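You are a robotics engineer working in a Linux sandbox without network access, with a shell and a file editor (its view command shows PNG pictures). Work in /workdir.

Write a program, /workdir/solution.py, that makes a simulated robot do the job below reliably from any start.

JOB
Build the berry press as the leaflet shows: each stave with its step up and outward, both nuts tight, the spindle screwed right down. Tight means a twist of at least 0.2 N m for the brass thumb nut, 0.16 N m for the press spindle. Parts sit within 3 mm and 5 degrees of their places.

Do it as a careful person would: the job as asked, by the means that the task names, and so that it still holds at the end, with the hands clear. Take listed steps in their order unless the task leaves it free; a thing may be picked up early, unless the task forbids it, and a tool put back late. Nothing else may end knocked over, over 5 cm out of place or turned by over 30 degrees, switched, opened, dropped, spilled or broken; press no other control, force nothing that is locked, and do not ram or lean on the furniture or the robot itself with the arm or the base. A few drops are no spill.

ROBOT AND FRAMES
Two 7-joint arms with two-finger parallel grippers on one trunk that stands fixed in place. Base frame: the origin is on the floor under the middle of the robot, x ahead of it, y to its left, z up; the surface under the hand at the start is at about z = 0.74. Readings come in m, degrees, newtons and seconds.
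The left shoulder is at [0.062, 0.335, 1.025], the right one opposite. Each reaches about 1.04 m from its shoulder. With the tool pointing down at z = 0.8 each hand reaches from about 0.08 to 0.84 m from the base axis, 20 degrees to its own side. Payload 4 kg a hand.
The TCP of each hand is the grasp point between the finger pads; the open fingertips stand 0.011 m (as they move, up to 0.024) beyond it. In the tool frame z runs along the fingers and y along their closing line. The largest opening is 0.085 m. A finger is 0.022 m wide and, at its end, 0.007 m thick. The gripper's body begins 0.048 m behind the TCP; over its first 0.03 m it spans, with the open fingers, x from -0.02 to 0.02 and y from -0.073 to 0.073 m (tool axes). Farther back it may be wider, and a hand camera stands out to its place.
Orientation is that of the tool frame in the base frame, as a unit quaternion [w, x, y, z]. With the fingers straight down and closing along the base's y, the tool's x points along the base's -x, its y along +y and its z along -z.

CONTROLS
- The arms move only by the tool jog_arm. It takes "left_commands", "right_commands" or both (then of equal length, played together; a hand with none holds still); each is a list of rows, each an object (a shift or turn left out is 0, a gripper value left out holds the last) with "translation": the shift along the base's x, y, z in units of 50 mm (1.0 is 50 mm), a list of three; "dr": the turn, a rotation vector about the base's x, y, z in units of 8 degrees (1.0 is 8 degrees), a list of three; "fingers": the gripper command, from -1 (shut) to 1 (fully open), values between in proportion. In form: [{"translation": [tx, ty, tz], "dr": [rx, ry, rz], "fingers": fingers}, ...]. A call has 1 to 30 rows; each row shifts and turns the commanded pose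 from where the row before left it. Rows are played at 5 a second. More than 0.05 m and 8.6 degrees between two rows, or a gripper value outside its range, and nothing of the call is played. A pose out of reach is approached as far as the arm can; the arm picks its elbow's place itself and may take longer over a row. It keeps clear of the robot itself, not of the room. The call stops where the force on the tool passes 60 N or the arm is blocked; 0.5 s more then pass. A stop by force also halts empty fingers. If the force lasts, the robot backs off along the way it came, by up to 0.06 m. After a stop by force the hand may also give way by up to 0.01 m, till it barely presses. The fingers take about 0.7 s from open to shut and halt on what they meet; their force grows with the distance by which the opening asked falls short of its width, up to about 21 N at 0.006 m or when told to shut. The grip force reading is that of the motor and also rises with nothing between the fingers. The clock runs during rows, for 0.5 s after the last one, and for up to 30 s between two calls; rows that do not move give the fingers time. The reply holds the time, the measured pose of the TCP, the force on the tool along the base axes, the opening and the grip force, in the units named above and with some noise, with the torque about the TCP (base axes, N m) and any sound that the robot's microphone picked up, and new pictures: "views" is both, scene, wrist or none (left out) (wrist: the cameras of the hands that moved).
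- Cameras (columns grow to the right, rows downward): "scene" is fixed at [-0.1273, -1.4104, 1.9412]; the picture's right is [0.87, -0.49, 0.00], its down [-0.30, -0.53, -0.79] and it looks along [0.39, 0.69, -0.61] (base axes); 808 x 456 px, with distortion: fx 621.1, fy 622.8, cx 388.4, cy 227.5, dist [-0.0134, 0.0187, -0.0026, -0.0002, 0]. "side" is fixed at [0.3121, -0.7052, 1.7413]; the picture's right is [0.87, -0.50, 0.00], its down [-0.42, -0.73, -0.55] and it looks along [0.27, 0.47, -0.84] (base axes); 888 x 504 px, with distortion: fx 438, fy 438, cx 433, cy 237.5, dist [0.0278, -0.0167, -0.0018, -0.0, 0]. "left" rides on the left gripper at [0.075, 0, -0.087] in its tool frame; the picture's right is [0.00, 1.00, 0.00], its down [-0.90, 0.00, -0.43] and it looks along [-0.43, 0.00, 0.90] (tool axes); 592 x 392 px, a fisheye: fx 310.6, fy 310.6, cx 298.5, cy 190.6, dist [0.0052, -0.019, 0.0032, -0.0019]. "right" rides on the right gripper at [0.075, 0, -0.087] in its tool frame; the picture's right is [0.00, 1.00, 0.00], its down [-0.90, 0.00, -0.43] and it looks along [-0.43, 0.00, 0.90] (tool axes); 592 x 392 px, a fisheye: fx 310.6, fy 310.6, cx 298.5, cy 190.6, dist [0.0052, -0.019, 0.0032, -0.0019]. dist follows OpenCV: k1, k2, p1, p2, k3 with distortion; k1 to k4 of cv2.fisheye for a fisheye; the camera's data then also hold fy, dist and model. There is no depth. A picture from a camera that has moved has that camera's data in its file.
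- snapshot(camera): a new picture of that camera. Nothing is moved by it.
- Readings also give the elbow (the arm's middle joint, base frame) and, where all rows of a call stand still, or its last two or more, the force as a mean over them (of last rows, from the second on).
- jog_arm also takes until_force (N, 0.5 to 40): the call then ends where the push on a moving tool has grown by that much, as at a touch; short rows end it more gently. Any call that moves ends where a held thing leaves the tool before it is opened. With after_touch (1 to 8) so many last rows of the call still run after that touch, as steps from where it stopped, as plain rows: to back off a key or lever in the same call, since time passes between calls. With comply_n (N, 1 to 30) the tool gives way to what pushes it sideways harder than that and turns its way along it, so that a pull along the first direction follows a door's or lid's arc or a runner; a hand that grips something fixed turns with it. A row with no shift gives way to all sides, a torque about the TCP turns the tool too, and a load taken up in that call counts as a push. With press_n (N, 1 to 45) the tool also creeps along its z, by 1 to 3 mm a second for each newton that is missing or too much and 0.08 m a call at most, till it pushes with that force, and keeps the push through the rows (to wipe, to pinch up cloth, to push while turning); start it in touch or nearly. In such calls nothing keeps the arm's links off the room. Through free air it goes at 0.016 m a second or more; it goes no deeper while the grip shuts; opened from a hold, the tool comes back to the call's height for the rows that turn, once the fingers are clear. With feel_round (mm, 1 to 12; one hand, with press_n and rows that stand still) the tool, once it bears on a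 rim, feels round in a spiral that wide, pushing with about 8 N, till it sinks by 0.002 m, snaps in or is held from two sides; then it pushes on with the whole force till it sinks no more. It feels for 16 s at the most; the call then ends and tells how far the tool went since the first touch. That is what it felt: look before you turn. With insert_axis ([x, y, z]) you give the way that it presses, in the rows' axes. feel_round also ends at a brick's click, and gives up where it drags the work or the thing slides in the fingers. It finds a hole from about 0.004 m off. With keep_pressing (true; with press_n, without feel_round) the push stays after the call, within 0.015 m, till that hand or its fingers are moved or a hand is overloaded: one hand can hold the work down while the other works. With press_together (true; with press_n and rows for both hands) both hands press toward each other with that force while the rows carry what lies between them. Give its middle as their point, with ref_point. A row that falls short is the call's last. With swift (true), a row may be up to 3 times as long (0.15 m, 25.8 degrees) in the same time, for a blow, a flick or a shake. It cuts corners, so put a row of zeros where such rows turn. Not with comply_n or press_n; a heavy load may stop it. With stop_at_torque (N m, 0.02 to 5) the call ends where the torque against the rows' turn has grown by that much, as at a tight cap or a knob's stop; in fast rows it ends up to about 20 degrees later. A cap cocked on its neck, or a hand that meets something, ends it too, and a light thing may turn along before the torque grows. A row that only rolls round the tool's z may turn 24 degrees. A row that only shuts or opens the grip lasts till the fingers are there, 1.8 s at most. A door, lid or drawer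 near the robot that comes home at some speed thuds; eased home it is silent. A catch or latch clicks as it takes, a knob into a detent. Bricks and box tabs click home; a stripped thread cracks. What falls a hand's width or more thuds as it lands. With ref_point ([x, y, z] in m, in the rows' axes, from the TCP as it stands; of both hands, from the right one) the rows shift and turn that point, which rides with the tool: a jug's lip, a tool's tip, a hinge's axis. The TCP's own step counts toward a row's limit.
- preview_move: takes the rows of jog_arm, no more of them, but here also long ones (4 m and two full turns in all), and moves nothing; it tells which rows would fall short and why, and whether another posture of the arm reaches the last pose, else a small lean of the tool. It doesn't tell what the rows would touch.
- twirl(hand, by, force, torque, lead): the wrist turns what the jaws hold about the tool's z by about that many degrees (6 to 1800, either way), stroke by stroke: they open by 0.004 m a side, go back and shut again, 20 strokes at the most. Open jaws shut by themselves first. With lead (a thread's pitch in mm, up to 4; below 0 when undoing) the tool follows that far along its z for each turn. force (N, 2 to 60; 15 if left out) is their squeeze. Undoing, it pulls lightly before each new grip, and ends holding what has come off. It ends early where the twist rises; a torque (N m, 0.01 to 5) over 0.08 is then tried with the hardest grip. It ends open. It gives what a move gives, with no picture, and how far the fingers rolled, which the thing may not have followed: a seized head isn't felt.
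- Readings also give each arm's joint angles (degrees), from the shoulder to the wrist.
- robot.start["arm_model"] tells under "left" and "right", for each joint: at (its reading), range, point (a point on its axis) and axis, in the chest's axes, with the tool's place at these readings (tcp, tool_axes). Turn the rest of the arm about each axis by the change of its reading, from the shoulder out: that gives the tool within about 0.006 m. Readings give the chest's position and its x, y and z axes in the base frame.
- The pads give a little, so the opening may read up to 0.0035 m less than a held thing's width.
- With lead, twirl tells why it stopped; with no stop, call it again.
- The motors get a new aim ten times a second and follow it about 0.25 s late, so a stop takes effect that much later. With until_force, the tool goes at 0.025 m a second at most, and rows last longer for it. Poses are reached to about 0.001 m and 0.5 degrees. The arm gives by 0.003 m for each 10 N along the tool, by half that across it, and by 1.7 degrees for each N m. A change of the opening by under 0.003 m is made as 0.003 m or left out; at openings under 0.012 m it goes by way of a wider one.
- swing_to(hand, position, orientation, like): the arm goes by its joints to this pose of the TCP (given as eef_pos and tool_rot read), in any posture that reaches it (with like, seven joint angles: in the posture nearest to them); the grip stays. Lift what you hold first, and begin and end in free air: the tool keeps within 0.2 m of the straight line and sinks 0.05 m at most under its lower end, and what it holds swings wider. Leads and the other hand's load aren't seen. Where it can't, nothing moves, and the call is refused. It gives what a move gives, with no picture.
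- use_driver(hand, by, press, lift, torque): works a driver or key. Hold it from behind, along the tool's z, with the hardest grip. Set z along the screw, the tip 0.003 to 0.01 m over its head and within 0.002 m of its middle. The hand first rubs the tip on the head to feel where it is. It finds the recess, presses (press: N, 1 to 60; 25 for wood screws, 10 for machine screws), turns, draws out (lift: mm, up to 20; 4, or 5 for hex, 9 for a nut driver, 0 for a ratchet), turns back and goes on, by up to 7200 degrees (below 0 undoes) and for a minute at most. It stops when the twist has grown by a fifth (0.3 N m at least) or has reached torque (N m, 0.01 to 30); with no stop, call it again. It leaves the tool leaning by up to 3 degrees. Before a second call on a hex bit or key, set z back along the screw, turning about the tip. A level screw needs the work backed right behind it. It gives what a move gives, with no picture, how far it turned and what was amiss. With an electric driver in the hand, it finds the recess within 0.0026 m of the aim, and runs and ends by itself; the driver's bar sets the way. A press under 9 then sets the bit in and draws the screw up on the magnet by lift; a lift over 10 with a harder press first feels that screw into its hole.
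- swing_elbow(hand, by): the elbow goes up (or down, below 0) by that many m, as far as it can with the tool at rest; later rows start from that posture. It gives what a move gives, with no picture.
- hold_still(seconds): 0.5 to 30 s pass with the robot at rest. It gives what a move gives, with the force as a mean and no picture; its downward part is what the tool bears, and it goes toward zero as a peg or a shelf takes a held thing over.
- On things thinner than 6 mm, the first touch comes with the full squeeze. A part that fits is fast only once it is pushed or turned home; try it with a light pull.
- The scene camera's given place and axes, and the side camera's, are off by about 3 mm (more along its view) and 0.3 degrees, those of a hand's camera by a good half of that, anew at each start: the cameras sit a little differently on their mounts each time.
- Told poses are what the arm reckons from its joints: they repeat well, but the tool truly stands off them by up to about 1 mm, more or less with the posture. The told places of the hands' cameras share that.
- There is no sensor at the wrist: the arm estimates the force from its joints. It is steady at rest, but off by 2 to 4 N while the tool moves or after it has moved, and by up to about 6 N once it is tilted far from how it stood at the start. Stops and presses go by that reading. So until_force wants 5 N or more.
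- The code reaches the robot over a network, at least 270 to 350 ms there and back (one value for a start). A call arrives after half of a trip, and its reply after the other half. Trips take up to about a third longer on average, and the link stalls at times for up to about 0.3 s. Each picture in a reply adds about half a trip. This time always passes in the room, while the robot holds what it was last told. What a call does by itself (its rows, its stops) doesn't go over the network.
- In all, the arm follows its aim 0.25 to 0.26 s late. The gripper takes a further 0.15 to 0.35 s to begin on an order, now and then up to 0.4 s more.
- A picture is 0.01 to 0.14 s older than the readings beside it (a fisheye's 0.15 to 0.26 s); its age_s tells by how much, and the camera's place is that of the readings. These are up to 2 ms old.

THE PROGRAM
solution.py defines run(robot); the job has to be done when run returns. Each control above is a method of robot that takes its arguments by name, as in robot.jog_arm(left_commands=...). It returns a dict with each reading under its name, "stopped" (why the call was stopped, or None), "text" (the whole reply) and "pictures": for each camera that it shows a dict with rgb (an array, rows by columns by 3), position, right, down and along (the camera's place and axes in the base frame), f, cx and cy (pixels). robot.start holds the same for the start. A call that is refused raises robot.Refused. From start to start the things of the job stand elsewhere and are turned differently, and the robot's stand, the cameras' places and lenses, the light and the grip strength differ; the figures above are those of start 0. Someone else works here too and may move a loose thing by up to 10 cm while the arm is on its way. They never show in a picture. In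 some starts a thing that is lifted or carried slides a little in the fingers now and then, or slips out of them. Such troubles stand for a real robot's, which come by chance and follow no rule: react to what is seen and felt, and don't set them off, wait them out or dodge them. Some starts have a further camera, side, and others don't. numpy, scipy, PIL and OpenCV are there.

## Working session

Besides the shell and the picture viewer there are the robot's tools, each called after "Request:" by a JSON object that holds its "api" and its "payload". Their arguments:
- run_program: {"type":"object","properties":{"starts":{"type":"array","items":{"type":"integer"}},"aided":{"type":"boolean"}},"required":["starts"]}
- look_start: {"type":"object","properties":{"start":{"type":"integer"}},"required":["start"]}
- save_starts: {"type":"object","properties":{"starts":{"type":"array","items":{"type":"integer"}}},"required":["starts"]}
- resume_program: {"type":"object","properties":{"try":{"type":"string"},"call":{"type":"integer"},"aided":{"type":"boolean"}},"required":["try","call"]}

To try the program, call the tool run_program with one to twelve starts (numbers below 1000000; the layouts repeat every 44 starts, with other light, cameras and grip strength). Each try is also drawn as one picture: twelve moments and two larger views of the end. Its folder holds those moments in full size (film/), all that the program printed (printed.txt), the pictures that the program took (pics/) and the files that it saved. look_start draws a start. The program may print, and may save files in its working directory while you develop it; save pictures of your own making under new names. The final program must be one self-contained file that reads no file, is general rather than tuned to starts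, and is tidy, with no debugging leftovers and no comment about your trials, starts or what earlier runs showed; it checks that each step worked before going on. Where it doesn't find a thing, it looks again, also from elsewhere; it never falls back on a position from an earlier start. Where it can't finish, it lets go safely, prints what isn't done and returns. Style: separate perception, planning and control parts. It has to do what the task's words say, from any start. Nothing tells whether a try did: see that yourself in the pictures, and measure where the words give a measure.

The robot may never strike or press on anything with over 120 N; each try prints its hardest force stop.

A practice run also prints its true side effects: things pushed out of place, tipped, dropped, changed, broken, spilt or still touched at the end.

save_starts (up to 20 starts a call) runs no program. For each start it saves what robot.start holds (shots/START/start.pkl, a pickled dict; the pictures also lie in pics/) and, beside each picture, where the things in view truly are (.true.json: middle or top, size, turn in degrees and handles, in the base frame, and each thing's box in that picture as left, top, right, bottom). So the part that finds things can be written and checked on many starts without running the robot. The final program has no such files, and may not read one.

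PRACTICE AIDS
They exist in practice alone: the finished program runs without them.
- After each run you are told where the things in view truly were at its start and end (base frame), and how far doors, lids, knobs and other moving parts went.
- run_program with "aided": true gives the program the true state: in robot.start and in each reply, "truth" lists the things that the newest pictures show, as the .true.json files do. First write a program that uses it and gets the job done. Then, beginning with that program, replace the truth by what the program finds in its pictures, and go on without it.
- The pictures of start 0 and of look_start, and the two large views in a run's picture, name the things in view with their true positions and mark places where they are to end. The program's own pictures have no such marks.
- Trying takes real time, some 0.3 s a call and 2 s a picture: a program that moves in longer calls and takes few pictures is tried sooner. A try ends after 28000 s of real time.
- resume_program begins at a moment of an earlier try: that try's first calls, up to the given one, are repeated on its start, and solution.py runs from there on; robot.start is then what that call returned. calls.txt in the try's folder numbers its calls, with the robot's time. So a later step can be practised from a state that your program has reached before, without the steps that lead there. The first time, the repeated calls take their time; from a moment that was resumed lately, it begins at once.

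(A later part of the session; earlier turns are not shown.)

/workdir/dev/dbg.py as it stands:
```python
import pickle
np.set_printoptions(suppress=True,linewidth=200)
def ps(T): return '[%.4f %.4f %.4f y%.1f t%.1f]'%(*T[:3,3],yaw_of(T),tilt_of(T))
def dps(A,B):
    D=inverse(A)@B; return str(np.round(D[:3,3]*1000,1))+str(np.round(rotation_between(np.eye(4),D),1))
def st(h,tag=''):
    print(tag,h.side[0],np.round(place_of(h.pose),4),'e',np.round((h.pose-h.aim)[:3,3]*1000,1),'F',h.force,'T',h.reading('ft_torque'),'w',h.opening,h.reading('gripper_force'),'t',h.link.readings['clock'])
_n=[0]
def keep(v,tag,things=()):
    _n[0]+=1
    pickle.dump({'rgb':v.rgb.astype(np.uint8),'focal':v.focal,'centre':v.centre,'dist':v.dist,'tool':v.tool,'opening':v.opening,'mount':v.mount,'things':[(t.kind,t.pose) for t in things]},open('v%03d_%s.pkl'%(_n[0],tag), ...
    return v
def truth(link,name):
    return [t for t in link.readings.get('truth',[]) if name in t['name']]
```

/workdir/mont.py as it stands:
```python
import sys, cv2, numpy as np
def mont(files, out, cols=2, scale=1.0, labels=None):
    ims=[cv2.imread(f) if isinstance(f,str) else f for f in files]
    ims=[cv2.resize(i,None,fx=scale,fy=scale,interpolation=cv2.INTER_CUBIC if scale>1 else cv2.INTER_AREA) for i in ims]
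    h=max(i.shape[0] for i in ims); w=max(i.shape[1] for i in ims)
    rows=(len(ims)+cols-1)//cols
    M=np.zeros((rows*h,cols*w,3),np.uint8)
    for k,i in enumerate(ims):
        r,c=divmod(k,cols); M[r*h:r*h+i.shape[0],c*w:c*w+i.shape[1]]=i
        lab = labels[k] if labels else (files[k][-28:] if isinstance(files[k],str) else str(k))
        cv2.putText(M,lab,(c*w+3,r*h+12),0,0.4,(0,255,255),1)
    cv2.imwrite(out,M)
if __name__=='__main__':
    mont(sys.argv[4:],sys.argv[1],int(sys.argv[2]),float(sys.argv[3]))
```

```bash
cd /workdir; cat src/h_job.py
```

```text
# =====================================================================================
# The job
# =====================================================================================

ATTEMPTS = 12
# A computation can fail on pictures that show nothing usable; that is a mishap like any other.
MISHAPS = (Trouble, ValueError, IndexError, cv2.error)
REAR_SLOTS, FRONT_SLOTS = (3, 4, 5, 6, 7), (8, 9, 0, 1, 2)
NUT_SEAT = BASE_TOP + POST_HEIGHT + BEAM_HEIGHT
SPINDLE_SEAT = BASE_TOP + PAN_PLATE + STAMP_HEIGHT
# The felt twist is rough, so each is well above what is asked.
NUT_TORQUE, NUT_LAST_TORQUE, SPINDLE_TORQUE = 0.3, 0.5, 0.22
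# How far a tall part may have slid in the fingers unseen.
SLIDE = 0.022


class Job(Worker):
    """The leaflet's steps. Each can be taken again after a mishap."""

    def steps(self):
        def centring(*names):
            return [(f"centring the {name}", functools.partial(self.centre, name)) for name in names]

        return [("finding the parts", self.find_parts),
                ("placing the base", self.place_base),
                ("the pan", self.fit_pan),
                ("checking the cameras", self.check_cameras),
                *((f"the stave in slot {k + 1}", functools.partial(self.fit_stave, k))
                  for k in REAR_SLOTS + FRONT_SLOTS),
                ("the hoop", self.fit_hoop),
                *centring("pan", "hoop"),
                ("the stamp", self.fit_stamp),
                *centring("stamp"),
                *((f"post {k + 1}", functools.partial(self.fit_post, rod)) for k, rod in enumerate(RODS)),
                ("checking the basket", self.check_basket),
                ("the beam", self.fit_beam),
                *((f"{verb} nut {k + 1}", functools.partial(step, rod)) for k, rod in enumerate(RODS)
                  for verb, step in (("starting", self.start_nut), ("tightening", self.tighten_nut))),
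                ("starting the spindle", self.start_spindle),
                ("screwing the spindle down", self.screw_spindle)]

    def persist(self, step):
        """Takes a step; after a mishap it sorts things out and tries again."""
        self.tried_grips = []
        for attempt in range(ATTEMPTS):
            try:
                if attempt:
                    self.clear_hands()
                    self.survey()
                return step()
            except MISHAPS as trouble:
                print(f"Trouble: {trouble}.")
        raise Trouble(f"it failed {ATTEMPTS} times")

    # ---- What the steps share

    def nearest(self, names):
        """Of these parts, the one whose fitting was begun, or else the loose one that is nearest to a shoulder."""
        if self.scene.handled in set(names) - self.scene.fitted:
            return self.scene.handled
        loose = [name for name in names if name in self.scene.things and name not in self.scene.fitted]
        if not loose:
            raise Trouble(f"no loose {kind_of(names[0])} has been found")
        return min(loose, key=lambda name: min(gap(self.scene[name].pose, frame(place)) for place in SHOULDER.values()))

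    def obtain(self, name, reference, place, rise, turn=0.0):
        """Gets a part into the hand that can bring it to `place`, which is given in the frame of
        the thing `reference`. Gives that hand, and the place turned so that it suits the grip."""
        places = turns_of(place, kind_of(name))
        for _ in range(6):
            points = self.scene.obstacles(name)
            goals = [self.scene[reference].pose @ place for place in places]

            def placing(side, grip):
                return choose_goal(side, grip, goals, rise, points, turn=turn)

            side, grip = choose_grip(self.scene[name], fitting_grips(kind_of(name)), points,
                                     lambda s, g: placing(s, g)[1], self.tried_grips)
            if side is not None:
                hand, index = self.use(side), placing(side, grip)[0]
                if kind_of(name) != "stave":
                    self.measure(reference, self.look_round(hand, self.sighting_point(reference, goals[index])))
                self.take(hand, name, grip)
                return hand, places[index]
            self.set_aside(name)
        raise Trouble(f"no hand can bring the {name} to its place")

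    def sighting_point(self, reference, goal):
        height = {"base": ROD_TOP - 0.05, "pan": PAN_PLATE, "beam": BEAM_HEIGHT}[reference]
        return np.array([*goal[:2, 3], self.scene[reference].pose[2, 3] + height])

    def line_up(self, hand, reference, place, height):
        """Looks from this height over a place at the load and at what it goes on. Gives the load's goal."""
        goal = self.scene[reference].pose @ place
        self.travel(hand, raised(hand.pose_for(goal), height))
        view = hand.look()
        self.measure_load(hand, [view])
        fit = locate(self.scene[reference], [view], [*self.scene.others(reference), hand.carried])
        if fit.count >= 30 and (fit.support < 0.25 or gap(fit.pose, self.scene[reference].pose) > 0.01):
            raise Trouble(f"the {reference} is not seen where it was")
        return goal

    def insert(self, name, reference, place, entry, slack=0.003):
        """Fits a part that has to find its way in at the height `entry` over its place. Gives the hand."""
        hand, place = self.obtain(name, reference, place, entry + 0.016)
        line_up = functools.partial(self.line_up, hand, reference, place, entry + 0.016)
        goal = self.seat(hand, line_up, entry, max(entry - 0.008, entry / 2))
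        self.bottom_out(hand, goal, slack)
        self.leave(hand, goal)
        return hand

    def leave(self, hand, goal):
        """Lets go of a part in its place and checks that it stays there."""
        name = hand.load_name
        self.let_go(hand, goal, HOVER)
        if presence(self.scene[name], [hand.look()], self.scene.others(name)) < 0.25:
            raise Trouble(f"the {name} did not stay in its place")
        self.scene.fitted.add(name)

    def drop_in(self, hand, goal, spots):
        """Lets a part slide down the last of the way by itself. Looks from two sides whether it has,
        and rubs on the highest of these spots on it if it has not."""
        name, height = hand.load_name, hand.carried.pose[2, 3] - goal[2, 3]
        self.let_go(hand, goal, HOVER)
        for _ in range(4):
            views = self.look_round(hand, apply(goal, spots).mean(axis=0))
            fit = locate_hanging(self.scene[name], views, self.scene.others(name), height)
            if not fit.good(0.35):
                raise Trouble(f"the {name} did not stay in its place")
            tops = apply(fit.pose, spots)
            over = tops[:, 2] - apply(goal, spots)[:, 2]
            if over.mean() < 0.005:
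                self.scene.fitted.add(name)
                return
            self.rub_on(hand, tops[over.argmax()])
        self.scene[name].pose = fit.pose
        raise Trouble(f"the {name} does not go all the way down")

    # ---- The steps

    def find_parts(self):
        if not self.surveys:
            for hand in self.hands.values():
                self.swing_clear(hand)
            self.survey()
        missing = [name for name in ("base", "leaflet", *LOOSE) if name not in self.scene.things and name != "block"]
        if missing and self.surveys < 3:
            raise Trouble(f"not seen: {', '.join(missing)}")
        near, far = sorted(SHOULDER, key=lambda side: gap(frame(SHOULDER[side]), self.scene["pan"].pose))
        self.calibrate(self.use(near))
        with contextlib.suppress(Trouble):
            self.calibrate(self.use(far))
        rack = self.scene["rack"]
        fit = locate_rack(rack, self.look_about(apply(rack.pose, (0, 0, STAVE_STEP))))
        if not fit.good(0.35):
            raise Trouble("the rack is not seen where it was")
        self.scene.put("rack", fit.pose)

    def place_base(self):
        """Brings the base to where both hands can reach all of the press."""
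        base = self.scene["base"]
        self.measure("base", self.look_round(self.use("left"), apply(base.pose, (0, 0, 0.1)), 0.3))
        site, names = choose_site(self.scene)
        if site is not base.pose:
            kept_clear = np.vstack([base.at(blend(base.pose, site, share)).surface() for share in (0.5, 1)])
            for name in names:
                self.set_aside(name, kept_clear)
            self.carry_base(site)

    def fit_pan(self):
        self.insert("pan", "base", ON_BASE, PIN_HEIGHT)

    def check_cameras(self):
        for side in SHOULDER:
            self.calibrate(self.use(side))

    def fit_stave(self, slot):
        hand, place = self.obtain(self.nearest(STAVES), "pan", PAN_SLOTS[slot], 0.1)
        pan = self.scene["pan"]

        def line_up():
            goal = pan.pose @ place
            lookout = raised(hand.pose_for(goal), STAVE_LENGTH + 0.012)
            inward = place_of(pan.pose) - place_of(goal) + 0.02 * lookout[:3, 0]
            self.travel(hand, shifted(lookout, inward * (1, 1, 0)))
            view = hand.look()
            self.measure_load(hand, [view])
            if abs(apply(hand.load.pose, (TAB_MIDDLE, 0, STAVE_STEP))[1]) > 0.0027:
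                hand.load.pose = hand.load.pose @ frame(yaw=180)
                raise Trouble("the stave is the wrong way round in the fingers")
            self.measure("pan", [view])
            goal = pan.pose @ place
            hand.move(raised(hand.pose_for(goal), STAVE_LENGTH + 0.008), raised(hand.pose_for(goal), 0.03), pace=STEADY)
            return goal

        goal = self.seat(hand, line_up, PAN_PLATE - SLOT_FLOOR, 0.012)
        self.bottom_out(hand, goal, 0.008)
        self.leave(hand, goal)

    def fit_hoop(self):
        """The inner finger stops on the staves' tops; from there the hoop slides down onto their steps."""
        lift = 0.014
        hand, place = self.obtain("hoop", "pan", frame((0, 0, SLOT_FLOOR + STAVE_STEP + lift)), 0.03)
        goal = self.seat(hand, lambda: self.line_up(hand, "pan", place, 0.03), STAVE_LENGTH - STAVE_STEP - lift, 0.002)
        self.drop_in(hand, raised(goal, -lift), ring(HOOP_RADIUS + 0.005, HOOP_HEIGHT, 10))

    def fit_stamp(self):
        self.insert("stamp", "pan", frame((0, 0, PAN_PLATE)), SLOT_FLOOR + STAVE_LENGTH - PAN_PLATE, SLIDE)

    def fit_post(self, rod):
        self.insert(self.nearest(POSTS), "base", ON_BASE @ rod, ROD_TOP - BASE_TOP, SLIDE)

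    def middle_for(self, name):
        """The pose of the pan, the hoop or the stamp in the middle of the base, and how far it is from there."""
        part, base, marks = self.scene[name], self.scene["base"], ring(SLOT_RADIUS, 0, 10)
        goal = frame((*base.pose[:2, 3], part.pose[2, 3]), yaw_of((base if name == "pan" else part).pose))
        return goal, np.linalg.norm(apply(goal, marks) - apply(part.pose, marks), axis=1).max()

    def look_at_basket(self, hand, *names):
        views = self.look_round(hand, apply(self.scene["base"].pose, (0, 0, 0.1)), 0.23)
        for name in ("base", *names):
            self.measure(name, views)

    def centre(self, name):
        """Slides the pan, the hoop or the stamp, each of which has some play, to the middle of the base."""
        part = self.scene[name]
        part.pose = frame(place_of(part.pose), yaw_of(self.scene["pan"].pose))
        for allowed in (0.001, 0.0012, 0.0015, 0.002, 0.003):
            side, grip = choose_grip(part, sliding_grips(name), self.scene.obstacles(name), lambda s, g: 0,
                                     self.tried_grips)
            hand = self.use(side or "left")
            self.look_at_basket(hand, name)
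            goal, way = self.middle_for(name)
            if way < allowed:
                return
            if side is not None:
                self.slide(hand, name, grip, goal)
        raise Trouble(f"the {name} is off the middle of the base")

    def check_basket(self):
        """Before the beam covers it, the basket is centred anew if anything has pushed it."""
        names = ("pan", "hoop", "stamp")
        for _ in range(5):
            self.look_at_basket(self.use("left"), *names)
            off_middle = [name for name in names if self.middle_for(name)[1] > 0.0017]
            if not off_middle:
                return
            self.centre(off_middle[0])

    def fit_beam(self):
        """The beam tips in the fingers where a rod misses its hole; that end is then tried round about."""
        entry = ROD_TOP - BASE_TOP - POST_HEIGHT
        hand, place = self.obtain("beam", "base", ON_BASE @ frame((0, 0, POST_HEIGHT), 90), entry + 0.016)
        goal = self.line_up(hand, "base", place, entry + 0.016)
        tries = np.zeros(2, int)
        while tries.max() < len(SEARCH):
            ends = apply(goal, BEAM_HOLES) + 0.0012 * SEARCH[tries]
            hover = raised(hand.pose_for(frame(ends.mean(axis=0), bearing(ends[1] - ends[0]))), entry + 0.003)
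            hand.move(raised(hover, 0.003), hover, pace=0.01)
            hand.settle(hover, place_of(hand.load.pose), 0.0006, ROD_Y)
            self.measure_load(hand, [hand.look()])
            before = hand.load.pose
            hand.touch(-0.009 * UP)
            stopped = hand.carried.pose[2, 3] - goal[2, 3] > entry - 0.004
            self.measure_load(hand, [hand.look()])
            risen = apply(hand.carried.pose, BEAM_HOLES)[:, 2] - apply(hand.pose @ before, BEAM_HOLES)[:, 2]
            caught = risen - risen[::-1] > 0.0045
            if not (stopped or caught.any()):
                hand.touch(-0.007 * UP)
                return self.drop_in(hand, goal, 0.7 * BEAM_HOLES + BEAM_HEIGHT * UP)
            tries += caught if caught.any() else 1
            hand.move(raised(hand.aim, 0.016), pace=SLOW)
        raise Trouble("the beam does not go onto the rods")

    def measure_on_thread(self, hand, name):
        """Corrects the height and turn of a nut or the spindle. Gives its height over the table."""
        thing = self.scene[name]
        fit = locate_on_axis(thing, [hand.look()])
        if not fit.good(0.3):
            raise Trouble(f"the {name} is not seen on its thread")
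        thing.pose = frame((*thing.pose[:2, 3], fit.pose[2, 3]), yaw_of(fit.pose))
        return thing.pose[2, 3] - TABLE_Z

    def start_nut(self, rod):
        """Slips a nut over a rod's end, down to where its thread begins."""
        entry = ROD_TOP - THREAD_TOP
        name = self.nearest(NUTS)
        hand, place = self.obtain(name, "base", rod @ frame((0, 0, THREAD_TOP)), entry + 0.03)
        goal = self.seat(hand, lambda: self.line_up(hand, "base", place, entry + 0.025), entry, entry / 2, 0.0007)
        self.bottom_out(hand, goal)
        self.let_go(hand, goal, 0)
        self.measure_on_thread(hand, name)
        self.scene.fitted.add(name)

    def tighten_nut(self, rod):
        """Runs a nut down till it is on the beam and the twist has risen twice in a row, then gives it a hard turn."""
        axis = self.scene["base"].pose @ rod
        name = min((nut for nut in NUTS if nut in self.scene.fitted), key=lambda nut: gap(self.scene[nut].pose, axis))
        nut = self.scene[name]
        hand = self.use(min(SHOULDER,
                            key=lambda side: gap(self.hands[side].aim, axis) + 0.1 * gap(frame(SHOULDER[side]), axis)))
        grip = Grip((0, 0, 0.003), 0, azimuth(hand.side, place_of(axis)), 0, 0.026, 0.012)
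        hand.set_opening(grip.opening)
        self.travel(hand, raised(frame(place_of(nut.pose)) @ grip.pose, 0.03))
        stops = 0
        for _ in range(18):
            way = self.measure_on_thread(hand, name) - NUT_SEAT
            pose = frame(place_of(nut.pose)) @ grip.pose
            hand.move(pose, pace=0.01)
            hand.settle(pose)
            if stops >= 2 and way < 0.002:
                hand.twirl(60, NUT_PITCH, NUT_LAST_TORQUE)
                hand.move(raised(hand.aim, HOVER), pace=STEADY)
                return
            stops = stops + 1 if hand.twirl(360 * np.clip(way / NUT_PITCH, 1, 2.5), NUT_PITCH, NUT_TORQUE) else 0
        raise Trouble(f"the {name} does not get tight")

    def start_spindle(self):
        """Sets the spindle into the bush and turns it till a light pull shows that the thread has caught."""
        turn = -24
        hand, place = self.obtain("spindle", "beam", frame((0, 0, BEAM_HEIGHT)), 0.03, turn)
        goal = self.line_up(hand, "beam", place, 0.03)
        helper = self.partner(hand)
        helper.set_opening(MAX_OPENING)
        side_view = choose_side_view(helper.side, place_of(goal) + 0.02 * UP, yaw_of(goal), helper.body,
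                                     self.surroundings(helper), [gripper(hand.pose_for(goal), hand.opening)])
        if side_view is not None:
            self.travel(helper, side_view)

        def looks():
            return [hand.look(), *([helper.look()] if side_view is not None else [])]

        for offset in SEARCH[:10]:
            hand.move(raised(hand.pose_for(goal), 0.008), pace=0.01)
            self.measure_load(hand, looks())
            hover = raised(hand.pose_for(shifted(goal, 0.0013 * offset)), 0.003)
            hand.move(hover, pace=SLOW)
            hand.settle(hover, place_of(hand.load.pose), 0.0003)
            hand.touch(-0.012 * UP)
            axis = frame(place_of(hand.carried.pose))
            hand.follow([axis @ frame(yaw=turn * share) @ inverse(axis) @ hand.aim for share in (0.25, 0.5, 0.75, 1)])
            low = hand.pose
            hand.go(raised(hand.aim, 0.007), pace=CREEP)
            hand.rest()
            held_back = hand.pose[2, 3] - low[2, 3] < 0.005
            if not held_back:
                self.measure_load(hand, looks())
            if held_back or hand.carried.pose[2, 3] < goal[2, 3] + 0.001:
                hand.go(raised(hand.aim, -0.007), pace=SLOW, until_force=15)
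                self.let_go(hand, frame(place_of(goal) - 0.0015 * UP, yaw_of(hand.carried.pose)), HOVER)
                self.scene.fitted.add("spindle")
                return
        raise Trouble("the spindle's thread does not catch")

    def screw_spindle(self):
        """Turns the spindle by the ends of its bar, half a turn at a time and gently for the last of the way."""
        spindle = self.scene["spindle"]
        hand = self.use(min(SHOULDER, key=lambda side: gap(frame(SHOULDER[side]), spindle.pose)))
        grip = Grip((0, 0, BAR_Z), 0.009, 0, 0, BAR_LENGTH, 0.015)
        middle = azimuth(hand.side, place_of(spindle.pose))

        def wound_back():
            yaw = middle + 20 + wrap(yaw_of(spindle.pose) - middle - 20, 180)
            return frame(place_of(spindle.pose), yaw) @ grip.pose

        self.adjust(hand, grip.opening)
        self.travel(hand, raised(wound_back(), 0.035))
        for _ in range(30):
            way = self.measure_on_thread(hand, "spindle") - SPINDLE_SEAT
            hand.move(wound_back(), pace=0.01)
            hand.settle(wound_back(), tolerance=0.0006)
            hand.set_opening(0)
            if not hand.spans(BAR_LENGTH):
                hand.set_opening(grip.opening)
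                raise Trouble("the fingers did not get hold of the spindle's bar")
            start, stroke = hand.pose, wrap(yaw_of(hand.aim) - middle) + 90
            brisk = np.clip(360 * (way - 0.002) / SPINDLE_PITCH, 0, stroke)
            stopped = (hand.roll(brisk, 20, SPINDLE_PITCH, stop_at_torque=0.45)
                       or hand.roll(stroke - brisk, 2, SPINDLE_PITCH, stop_at_torque=SPINDLE_TORQUE))
            twist = 0.0
            if stopped:
                hand.roll(4, 1)
                twist = hand.twist()
            rolled = (yaw_of(start) - yaw_of(hand.pose) + 20) % 360 - 20
            spindle.pose = spindle.pose @ frame((0, 0, -SPINDLE_PITCH * rolled / 360), -rolled)
            hand.set_opening(grip.opening)
            tight = stopped and twist - hand.twist() > 0.25
            if tight and self.measure_on_thread(hand, "spindle") < SPINDLE_SEAT + 0.002:
                hand.move(raised(hand.aim, 0.04), pace=STEADY)
                return
        raise Trouble("the spindle does not get tight")


def run(robot):
    job = Job(robot)
    steps_left = job.steps()
    try:
        while steps_left:
            job.persist(steps_left[0][1])
            steps_left.pop(0)
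        print("The press is built.")
    except Trouble as trouble:
        print(f"Giving up, as {trouble}. Not done: {', '.join(title for title, _ in steps_left)}.")
    for _ in range(3):
        with contextlib.suppress(*MISHAPS):
            return job.clear_hands()
```

View /workdir/runs/078_start37/pics/000_side.png

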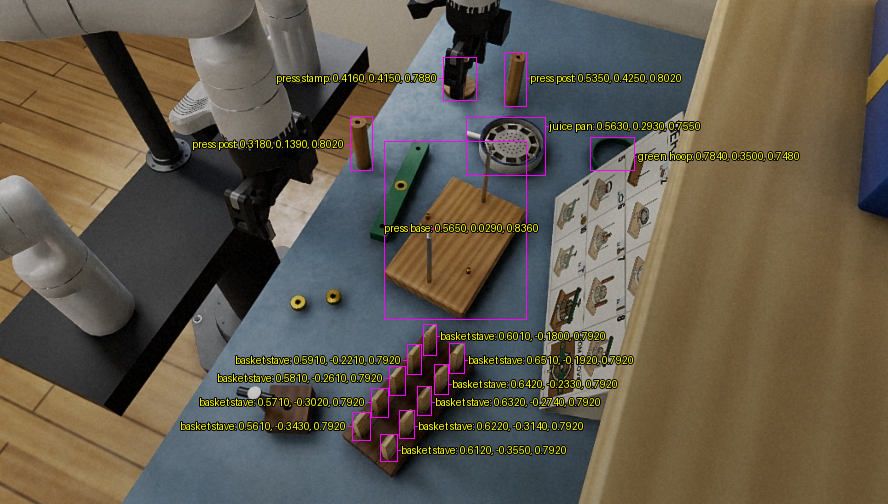

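```bash
cd /workdir; cat dev/vu.py; cat dev/h/full.py dev/h/common.py | head -150; python3 - <<'E'
import cv2, numpy as np
a=cv2.imread('runs/078_start37/pics/000_side.png')[350:460,210:340]
b=cv2.imread('runs/078_start37/pics/000_right.png')
a=cv2.resize(a,None,fx=5,fy=5,interpolation=cv2.INTER_CUBIC)
b=cv2.resize(b,(int(592*550/392),550))
cv2.imwrite('v/a.png',np.hstack([a,b]))
E
```

```text
import sys; sys.path.insert(0,'/workdir/dev'); sys.path.insert(0,'/workdir')
from core import *
import core, glob, pickle, json, os
from mont import mont
exec(open('/workdir/dev/dbg.py').read())
def lv(f):
    d=pickle.load(open(f,'rb'))
    if 'reading' in d:
        r=d['reading']; side=min(('left','right'),key=lambda s:np.linalg.norm(np.array(r[s+'_eef_pos'])-d['position']))
        w,x,y,z=r[side+'_tool_rot']; T=frame(r[side+'_eef_pos']); T[:3,:3]=Rotation.from_quat([x,y,z,w]).as_matrix()
        return View(d,T[:3,3],r[side+'_grip_width'])
    v=View.__new__(View); v.__dict__.update(d); v.rgb=v.rgb.astype(np.float32); v._free=None
    if 'told' in d: v.tool[:3,:3]=d['told'][:3,:3]@CAMERA[:3,:3].T
    v.things=[Thing(k,p) for k,p in d['things'] if k in SHAPES]; v.name=f
    for k,val in getattr(View,'DEFAULTS',{}).items(): v.__dict__.setdefault(k,val)
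    return v
def sv(s,side):
    r=pickle.load(open(f'/workdir/shots/{s}/start.pkl','rb'))
    w,x,y,z=r[side+'_tool_rot']; T=frame(r[side+'_eef_pos']); T[:3,:3]=Rotation.from_quat([x,y,z,w]).as_matrix()
    return View(r['pictures'][side],T[:3,3],r[side+'_grip_width'])
def draw(v,things=None,s=2,box=None,mask=False,others=(),g=1.0):
    things=getattr(v,'things',[]) if things is None else things
    im=(255*(v.rgb[:,:,::-1]/255)**g).astype(np.uint8)
    im=cv2.resize(im,None,fx=s,fy=s,interpolation=cv2.INTER_CUBIC)
    if mask:
        m=cv2.resize(v.free,None,fx=s,fy=s)>0.5; e=m^cv2.erode(m.astype(np.uint8),np.ones((3,3))).astype(bool); im[e]=(255,255,0)
    for t in things:
        P,_=visible_outline(t,v,others)
        if t.kind=='pan': P=np.vstack([P,apply(t.pose,PAN_HOLES)])
        for u in (v.project(P)+0.5)*s-0.5: cv2.circle(im,(int(round(u[0]*8)),int(round(u[1]*8))),5,(255,0,255),-1,cv2.LINE_AA,3)
    if box is not None:
        if np.ndim(box[0])==1:
            c=v.project(np.array(box[0])); w=box[1]; h=box[2] if len(box)>2 else w; box=(c[0]-w,c[1]-h,c[0]+w,c[1]+h)
        x0,y0=int(box[0]*s),int(box[1]*s); W,H=int((box[2]-box[0])*s),int((box[3]-box[1])*s); B=1500
        im=cv2.copyMakeBorder(im,B,B,B,B,0)[y0+B:y0+B+H,x0+B:x0+B+W]
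    return im
def show(ims,cols=3,out='v/a.png',labels=None): mont(ims,out,cols,1.0,labels)
def ortho(v,pose,half,res,z=0.0,hy=None):
    hy=half if hy is None else hy
    xs=np.arange(-half,half,res)+res/2; ys=np.arange(-hy,hy,res)+res/2
    X,Y=np.meshgrid(xs,-ys); P=apply(pose,np.stack([X,Y,np.full_like(X,z)],-1))
    u=v.project(P).astype(np.float32)
    return cv2.remap(v.rgb[:,:,::-1].astype(np.uint8),u,None,cv2.INTER_CUBIC)
def grid(im,half,res,step=0.01,hy=None):
    im=im.copy(); hy=half if hy is None else hy
    for x in np.arange(-int(half/step),int(half/step)+1)*step:
        for y in np.arange(-int(hy/step),int(hy/step)+1)*step:
            cv2.circle(im,(int(round(((x+half)/res-0.5)*8)),int(round(((hy-y)/res-0.5)*8))),8,(255,0,255) if (x or y) else (0,0,255),-1,cv2.LINE_AA,3)
    return im
def fl(run,pat): return sorted(glob.glob(f'/workdir/runs/{run:03d}_*/v*{pat}*.pkl'))
os.chdir('/workdir')
def survey(s,run=None):
    d=sorted(glob.glob(f'/workdir/runs/{run or "03[89]"}_start{s}'))[-1]
    return [lv(f) for f in sorted(glob.glob(d+'/v*.pkl'))[:8]]
STARTS=[0,7,3,8,11,15,20,22,27,30,1,2,4,6]
def mosaic(vs,things=(),res=0.003,table=None):
    xs=np.arange(1.05,0.2,-res); ys=np.arange(0.8,-0.9,-res)
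    X,Y=np.meshgrid(xs,ys,indexing='ij'); P=np.stack([X,Y,np.full_like(X,0.755)],-1)
    best=np.zeros(X.shape); im=np.zeros(X.shape+(3,))
    for v in vs:
        u=v.project(P); w=v.sample(v.free,u)/np.linalg.norm(P-v.eye,axis=-1); m=w>best; im[m]=v.sample(v.rgb,u)[m]; best[m]=w[m]
    im=np.ascontiguousarray(im[:,:,::-1].astype(np.uint8))
    px=lambda p:np.round(np.stack([(0.8-p[...,1])/res,(1.05-p[...,0])/res],-1)).astype(np.int32)
    for t in things:
        for s in t.solids: cv2.polylines(im,[cv2.convexHull(px(apply(t.pose@s.pose,s.surface(0.005))))],True,(255,0,255),1)
        if t.kind!='stave': cv2.putText(im,t.kind[:3],tuple(int(a) for a in px(place_of(t.pose))+(6,-6)),0,0.35,(0,255,255),1)
    if table is not None: cv2.polylines(im,[px(table)],True,(0,0,255),1)
    return im
def at(run,n,s=''): return lv(glob.glob(f'/workdir/runs/{run:03d}_start{s or "*"}/v{n:03d}_*.pkl')[0])
def thing(v,kind,near=None):
    ts=[t for t in v.things if t.kind==kind]; return min(ts,key=lambda t:np.linalg.norm(place_of(t.pose)-(place_of(v.tool) if near is None else near)))
def rest(v,t): return [o for o in v.things if o is not t]
def sviews(run,s,n):
    """views of the survey that ended at call n"""
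    fs=[f for f in sorted(glob.glob(f'/workdir/runs/{run:03d}_start{s}/v*.pkl'),key=lambda f:int(os.path.basename(f)[1:].split('_')[0])) if n-26<int(os.path.basename(f)[1:].split('_')[0])<=n]
    return [lv(f) for f in fs][-10:]
def state(run,s,tag):
    d=pickle.load(open(f'runs/{run:03d}_start{s}/s_{tag}.pkl','rb'))
    S=Scene(); S.things={n:Thing(k,p) for n,(k,p) in d['things'].items()}; S.__dict__.update(d['scene']); return S,d
import traceback
RESUME=None; LAST=99; FIRST=[0]
fit_pose=_fit
def _wrap(name):
    f=globals()[name]
    def g(thing,views,*a,**k):
        r=f(thing,views,*a,**k); log(name,thing.kind,len(views),dps(thing.pose,r.pose),'%.2f'%r.support,r.count,'<'+sys._getframe(1).f_code.co_name); return r
    globals()[name]=g
import sys
for _n_ in ('locate','locate_held','locate_on_axis','locate_hanging'): _wrap(_n_)
_pr=presence
def presence(t,*a):
    r=_pr(t,*a); log('presence',t.kind,'%.2f'%r); return r
_cal=calibrate_mount
def calibrate_mount(*a):
    m,p=_cal(*a); log('mount',dps(np.eye(4),m),ps(p)); return m,p
_take=Worker.close_on
_lr=locate_rack
def locate_rack(rack,views):
    log('rack',len(views),['%.2f'%fit_outline(filled_rack(rack.pose@frame(yaw=t),STAVE_FACES),views,ON_TABLE,(),None,NEAR).support for t in (0,180)]); r=_lr(rack,views); log('rack',dps(rack.pose,r.pose)); return r
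_se=Hand.settle
def settle(self,target,point=(0,0,0),*a,**k):
    c=CALLS[0]; a0=self.aim; m0=apply(self.pose,point)-apply(target,point); _se(self,target,point,*a,**k)
    log('settle',CALLS[0]-c,np.round(1000*m0,1),np.round(1000*(apply(self.pose,point)-apply(target,point)),1),np.round(1000*(apply(self.aim,point)-apply(a0,point)),1))
Hand.settle=settle
def close_on(self,hand,name,grip):
    log('grip',name,hand.side,'miss',np.round(1000*(place_of(hand.pose)-place_of(self.scene[name].pose@grip.pose)),1),ps(hand.aim),'lean%.0f'%(180-tilt_of(hand.aim))); _take(self,hand,name,grip); log('opening',hand.opening)
Worker.close_on=close_on
_tw=Hand.twirl
def twirl(self,by,*a):
    r=_tw(self,by,*a); log('twirl',round(by),r,{k:v for k,v in brief(self.link.readings).items()}); return r
Hand.twirl=twirl
_ts=Hand.twist
def twist(self):
    r=_ts(self); log('twist',r); return r
Hand.twist=twist
_up=Scene.update
def update(self,survey):
    old={n:t.pose for n,t in self.things.items()}; _up(self,survey)
    log('survey',' '.join('%s%s'%(n,ps(t.pose)) for n,t in self.things.items() if (n not in old and 'stave' not in n) or (n in old and gap(old[n],t.pose)>0.001)),'MISSING',[n for n in LOOSE if n not in self.things])
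Scene.update=update
_ti=Trouble.__init__
def _init(self,*a):
    Exception.__init__(self,*a)
    if sys._getframe(2).f_code.co_name!='low_route': log('TROUBLE',*a,'<',' '.join(f.name for f in traceback.extract_stack()[-6:-1]))
    if 'falls short' in a[0]:
        h=sys._getframe(1).f_locals['self']; log('SHORT',ps(h.pose),'want',ps(sys._getframe(1).f_locals['targets'][-1]),h.reading('joint angles'),np.round(easy_joints(h.side,h.pose)),repr(h.link.readings['text'][:300]))
Trouble.__init__=_init
_pe=Job.persist
def persist(self,step):
    global ATTEMPTS
    ATTEMPTS=globals().get('TRIES',8); return _pe(self,step)
Job.persist=persist
_ji=Job.__init__
def _jinit(self,robot):
    _ji(self,robot); JOB[0]=self
    if RESUME:
        restore(self,*RESUME)
        if RESUME[1][0]!='r': FIRST[0]=int(RESUME[1])+1
        else:
            for l in open('/workdir/runs/%s/log.txt'%RESUME[0]):
                if '== step' in l: FIRST[0]=int(l.split()[3])
                if 'saved %s '%RESUME[1] in l: break
Job.__init__=_jinit
_steps=Job.steps
def _mk(job,k,title,step):
    def go():
        log('== step',k,title)
        try: step()
        except Trouble: raise
        except Exception: log('TROUBLE EXC',traceback.format_exc()[-900:]); raise
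        truths(job); save(job,str(k))
    return go
def _jsteps(self):
    return [(t,_mk(self,k,t,s)) for k,(t,s) in enumerate(_steps(self)) if (not RESUME or k>=FIRST[0]) and k<=LAST]
Job.steps=_jsteps

def truths(job):
    if 'truth' not in job.link.robot.start: return
    T=job.link.call('snapshot',camera='scene').get('truth',[])
    log('TRUTH',[(t['name'],t.get('centre'),t.get('yaw'),t.get('tilt')) for t in T])
_hf=Hunt.find
def hfind(self):
    t0=time.time(); r=_hf(self); log('hunt',self.kind,len(self.views),'NONE' if r is None else ps(r.pose)+' mid '+str(np.round(middle_of(r),3)),'%.0fs'%(time.time()-t0)); return r
Hunt.find=hfind
_pm=plan_move
def plan_move(thing,*a):
    r=_pm(thing,*a); log('plan_move',thing.kind,ps(thing.pose),'->',r and (r[0],ps(r[2]))); return r
_pd=plan_drag
def plan_drag(thing,*a):
    r=_pd(thing,*a); log('plan_drag',r[0],ps(r[1]),np.round(r[2],3)); return r
_sv=Worker.survey
def survey(self):
    _sv(self)
    if self.surveys>1: truths(self); save(self,'r%d'%self.surveys)
Worker.survey=survey

_sw=Hand.swing
def swing(self,target):
    log('swing',self.side,self.twisted,self.reading('joint angles')); return _sw(self,target)
Hand.swing=swing
_tv=Worker.travel
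def travel(self,hand,target):
    was=hand.twisted; a=hand.pose; _tv(self,hand,target)
    if hand.twisted: log('TWISTED',was,hand.side,bool(hand.load),ps(a),ps(hand.pose),hand.reading('joint angles'))
Worker.travel=travel
_cu=Worker.clear_hands
def clear_hands(self):
    try: _cu(self)
    except Trouble: raise
    except Exception: log('TROUBLE EXC',traceback.format_exc()[-900:]); raise
Worker.clear_hands=clear_hands
_sv2=Worker.survey
def survey(self):
    try: _sv2(self)
    except Trouble: raise
    except Exception: log('TROUBLE EXC',traceback.format_exc()[-900:]); raise
Worker.survey=survey
import time,os
def tb(link,*names):
    r=link.call('snapshot',camera='scene')
    print([(t['centre'],t['yaw'],t['tilt']) for t in r.get('truth',[]) if any(n in t['name'] for n in names)])
def view_pose(point,yaw,h,back=0.03):
    return tool_pose(np.array([point[0],point[1],h])-back*heading(yaw),yaw)
CALLS=[0]; JOB=[None]; LOG=open('log.txt','w'); T0=time.time()
def log(*a): print('[%d]'%CALLS[0],*a,file=LOG,flush=True)
def say(*a): print('[%d]'%CALLS[0],*a); log(*a)
_call=Link.call
def call(self,control,**k):
    CALLS[0]+=1
    r=_call(self,control,**k)
    if r.get('stopped') and 'as much as was asked' not in r['stopped']: log('STOP',control,r['stopped'])
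    if r.get('sound') or 'sound' in r['text'] or 'heard' in r['text']: log('SOUND',[l for l in r['text'].split('\n') if 'sound' in l or 'heard' in l])
    return r
Link.call=call
_look=Hand.look
def look(self):
    v=_look(self); j=JOB[0]; _n[0]=CALLS[0]-1
    keep(v,self.side[0],(j.scene.others()+[h.carried if h is not self else h.load.at(v.tool@h.load.pose) for h in j.hands.values() if h.load]) if j else [])
    return v
Hand.look=look
_fit=fit_pose
def fit_pose(thing,views,*a,**k):
    f=_fit(thing,views,*a,**k); log('fit',thing.kind,dps(thing.pose,f.pose),'%.2f'%f.support,f.count); return f
Hand.force=property(lambda self: np.array(self.reading('wrist_force')))
_touch=Hand.touch
def touch(self,way,*a,**k):
    z=self.pose[2,3]; r=_touch(self,way,*a,**k); log('touch',np.round(np.array(way)*1000,1),r,'went %.1f'%(1000*(self.pose[2,3]-z)),ps(self.carried.pose) if self.load else ps(self.pose),self.force); return r
Hand.touch=touch
def save(job,tag):
```

View /workdir/v/a.png

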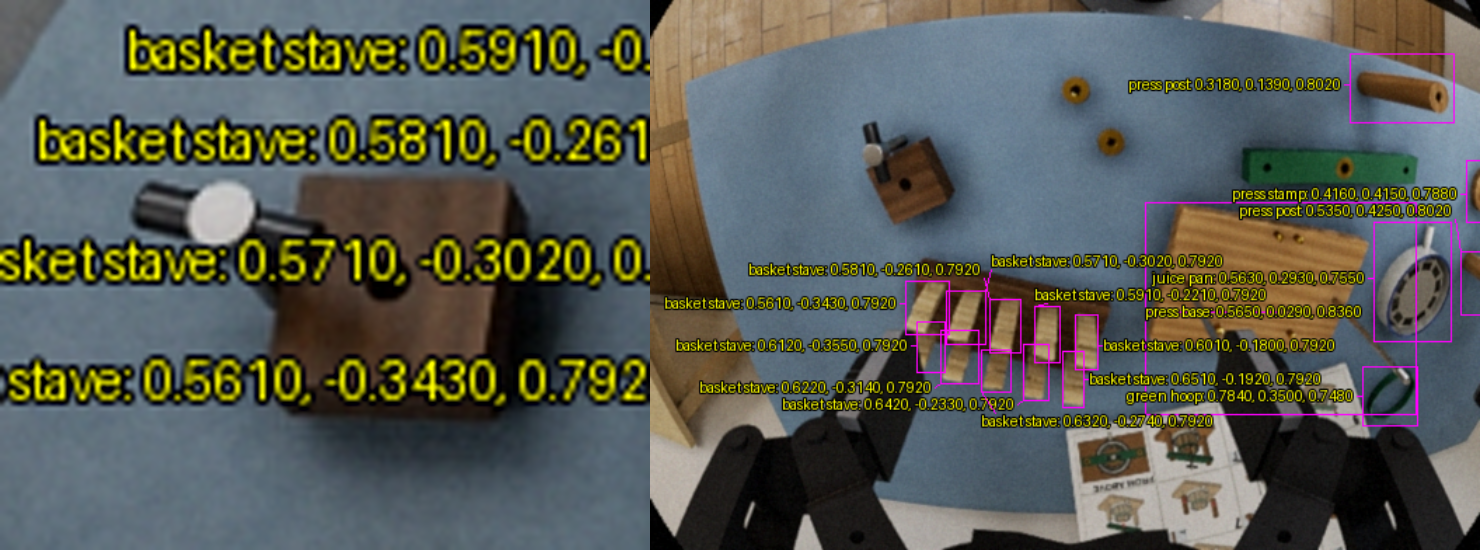

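```bash
cd /workdir; cat src/c_vision.py | sed -n 1,140p; cat runs/077_start37/pics/027_right.json; sed -n 150,200p <(cat dev/h/full.py dev/h/common.py)
```

```text
# =====================================================================================
# Perception
# =====================================================================================

CAMERA = frame((0.075, 0, -0.087)) @ turned((0, -25.5, 0)) @ frame(yaw=90)
WARM = np.array([0.7, 0.2, -0.7])
GREEN = np.array([-0.55, 0.6, -0.55])
BRIGHT = np.array([0.58, 0.58, 0.58])
# A thread makes an outline ragged, so that only this share of it can be found.
SMOOTH_SHARE = {"spindle": 0.7}


class View:
    """One picture of a hand's fisheye camera, with the hand's pose at that moment."""

    def __init__(self, picture, tcp, opening, mount=np.eye(4)):
        self.rgb = np.asarray(picture["rgb"], np.float32)
        self.focal = np.array([picture["f"], picture.get("fy", picture["f"])])
        self.centre = np.array([picture["cx"], picture["cy"]])
        self.dist = np.asarray(picture["dist"], float)
        u, _, vt = np.linalg.svd(np.array([picture["right"], picture["down"], picture["along"]]).T)
        self.tool = frame(tcp)
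        self.tool[:3, :3] = u @ vt @ CAMERA[:3, :3].T
        self.opening, self.mount = opening, mount
        self._free = None

    @property
    def pose(self):
        return self.tool @ CAMERA @ self.mount

    @property
    def eye(self):
        return place_of(self.pose)

    def _stretch(self, angle):
        square = angle * angle
        k = self.dist
        return 1 + square * (k[0] + square * (k[1] + square * (k[2] + square * k[3])))

    def project(self, points, pose=None):
        q = apply(inverse(self.pose if pose is None else pose), points)
        r = np.maximum(np.hypot(q[..., 0], q[..., 1]), 1e-12)
        angle = np.minimum(np.arctan2(r, q[..., 2]), 1.4)
        return q[..., :2] * (angle * self._stretch(angle) / r)[..., None] * self.focal + self.centre

    def rays(self, pixels):
        flat = (np.asarray(pixels, float) - self.centre) / self.focal
        r = np.maximum(np.linalg.norm(flat, axis=-1), 1e-12)
        angle = r
        for _ in range(6):
            angle = r / self._stretch(np.minimum(angle, 1.4))
        local = np.concatenate([flat * (np.sin(angle) / r)[..., None], np.cos(angle)[..., None]], axis=-1)
        return local @ self.pose[:3, :3].T

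    def on_level(self, pixels, z):
        rays = self.rays(pixels)
        return self.eye + rays * ((z - self.eye[2]) / np.minimum(rays[..., 2], -1e-3))[..., None]

    @property
    def free(self):
        """1 where the picture shows the room, 0 on the own fingers and beyond the lens."""
        if self._free is None:
            height, width = self.rgb.shape[:2]
            covered = np.ones((height, width), np.uint8)
            cv2.circle(covered, tuple(int(c) for c in self.centre), int(1.04 * self.focal[0]), 0, -1)
            solids = gripper(self.tool, self.opening).solids
            for group in (solids[:1], solids[1:4], solids[4:5], solids[5:8]):
                self.blot(covered, np.vstack([apply(self.tool @ s.pose, s.surface(0.02)) for s in group]))
            covered[int(self.centre[1] + 0.53 * self.focal[1]):] = 1
            self._free = 1 - cv2.dilate(covered, np.ones((5, 5), np.uint8)).astype(np.float32)
        return self._free

    def greens(self):
        """This view with only its green things bright."""
        view = copy.copy(self)
        red, green, blue = np.moveaxis(self.rgb, -1, 0)
        view.rgb = np.dstack([3 * np.maximum(green - np.maximum(red, blue), 0)] * 3)
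        return view

    def silhouette(self, thing):
        covered = np.zeros(self.rgb.shape[:2], np.uint8)
        for solid in thing.solids:
            self.blot(covered, apply(thing.pose @ solid.pose, solid.surface(0.01)))
        return cv2.dilate(covered, np.ones((3, 3), np.uint8))

    def blot(self, mask, points):
        """Marks the convex hull of these points in a mask of the picture's size."""
        cv2.fillConvexPoly(mask, cv2.convexHull(np.round(self.project(points)).astype(np.int32)), 1)

    @staticmethod
    def sample(image, pixels):
        """The image at these pixels; zero beyond its borders."""
        pixels = np.asarray(pixels, np.float32)
        count = pixels[..., 0].size
        grid = np.zeros((max(1, -(-count // 1024)) * 1024, 2), np.float32)
        grid[:count] = pixels.reshape(-1, 2)
        values = cv2.remap(image, grid.reshape(-1, 1024, 2), None, cv2.INTER_LINEAR)
        return values.reshape(-1, *image.shape[2:])[:count].reshape(pixels.shape[:-1] + image.shape[2:])

    def shows(self, points, things=()):
        """Which of the points are in the picture and hidden by none of the things."""
        seen = self.sample(self.free, self.project(points)) > 0.99
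        sight = points - self.eye
        short = 1 - 0.001 / np.linalg.norm(sight, axis=1)
        for thing in things:
            seen &= thing.entries(self.eye, sight).min(axis=0) > short
        return seen


def nudge(step):
    """A small change of pose from three shifts and a rotation vector."""
    return frame(step[:3]) @ turned(step[3:])


def visible_outline(thing, view, others):
    """Points on the thing's silhouette, about one for every two pixels, with their inward normals in the picture."""
    spacing = max(0.0012, 0.007 * np.linalg.norm(place_of(thing.pose) - view.eye))
    points, normals = [np.zeros((0, 3))], [np.zeros((0, 2))]
    for solid in thing.solids:
        place = thing.pose @ solid.pose
        rows = solid.outline(apply(inverse(place), view.eye), spacing) if solid.paint else []
        if not len(rows):
            continue
        point = apply(place, rows[:, 0])
        tangent, inward = rows[:, 1] @ place[:3, :3].T, rows[:, 2] @ place[:3, :3].T
        keep = view.shows(point - 0.0002 * inward, [thing, *others])
        behind = thing.entries(view.eye, point - 0.0006 * inward - view.eye)
        for other, entry in zip(thing.solids, behind):
            if other is not solid and other.paint == solid.paint:
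                keep &= ~np.isfinite(entry)
        pixel = view.project(point)
        along = view.project(point + 0.1 * spacing * tangent) - pixel
        normal = unit(np.stack([-along[:, 1], along[:, 0]], axis=1))
        normal *= np.where(np.sum(normal * (view.project(point + 1e-4 * inward) - pixel), axis=1) < 0, -1, 1)[:, None]
        shares = keep * np.minimum(2, 5 * np.linalg.norm(along, axis=1))
        counts = np.diff(np.cumsum(shares).round(), prepend=0).astype(int)
        points.append(point.repeat(counts, axis=0))
        normals.append(normal.repeat(counts, axis=0))
{"position": [0.3797, -0.5005, 1.1833], "right": [-0.0042, -1.0, -0.0015], "down": [-0.9968, 0.0043, -0.0794], "along": [0.0794, 0.0012, -0.9968], "f": 310.6, "cx": 298.5, "cy": 190.6, "fy": 310.6, "dist": [0.0052, -0.019, 0.0032, -0.0019], "model": "fisheye", "age_s": 0.194}def save(job,tag):
    d=dict(calls=CALLS[0],things={n:(t.kind,t.pose) for n,t in job.scene.things.items()},
           hands={s:dict(aim=h.aim,mount=h.mount,load=h.load and (h.load.kind,h.load.pose),name=h.load_name,grip=h.grip and h.grip.__dict__) for s,h in job.hands.items()},
           scene={k:v for k,v in job.scene.__dict__.items() if k!='things'},
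           job={k:v for k,v in job.__dict__.items() if k not in('link','hands','scene')})
    pickle.dump(d,open('s_%s.pkl'%tag,'wb')); log('saved',tag,'clock',job.link.readings['clock'],'real %.0f'%(time.time()-T0))
def restore(job,run,tag):
    import glob
    d=pickle.load(open('/workdir/runs/%s/s_%s.pkl'%(run,tag),'rb')); CALLS[0]=d['calls']; JOB[0]=job
    job.scene.things={n:Thing(k,p) for n,(k,p) in d['things'].items()}; job.scene.__dict__.update(d['scene']); job.__dict__.update(d['job'])
    for s,e in d['hands'].items():
        h=job.hands[s]; h.aim,h.mount,h.load_name=e['aim'],e['mount'],e['name']; h.load=e['load'] and Thing(*e['load'])
        if e['grip']: h.grip=Grip.__new__(Grip); h.grip.__dict__.update(e['grip'])
def held_fit(job,hand,free=(0.002,0.002,0.002,3,3,3),z=0.012):
    v=hand.look()
    t=hand.load.at(v.tool@hand.load.pose)
    f=fit_outline(t,[v],free,job.scene.others(),CONTRAST.get(t.kind),(8,4,3,2),v.tool@frame((0,0,z)))
    return v,f
def txt(r): say(r['text'][:r['text'].find('clock')] if 'clock' in r['text'] else r['text'], r.get('stopped'))
def brief(r): return {k:v for k,v in r.items() if k not in('text','pictures','truth') and not k.startswith(('left','right','chest'))}
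def nutz(hand,base,y,guess):
    v=hand.look()
    n=Thing('nut',base.pose@frame((0,y,ROD_TOP+guess)),[Tube(0.0128,(0.001,0.0135),'brass')])
    f=fit_outline(n,[v],(0.0003,0.0003,0.006,0,0,0),(),None,(8,5,3,2)); z=f.pose[2,3]-TABLE_Z-ROD_TOP; say('nut z %.1f %.2f'%(z*1000,f.support)); return z
def spfit(job,hands,guess,free=(0.001,0.001,0.005,2,2,8)):
    vs=[h.look() for h in hands]
    f=fit_outline(Thing('spindle',guess),vs,free,job.scene.others('spindle'),None,(10,6,4,3,2)); say('spindle',ps(f.pose),'%.2f'%f.support); return f.pose
```

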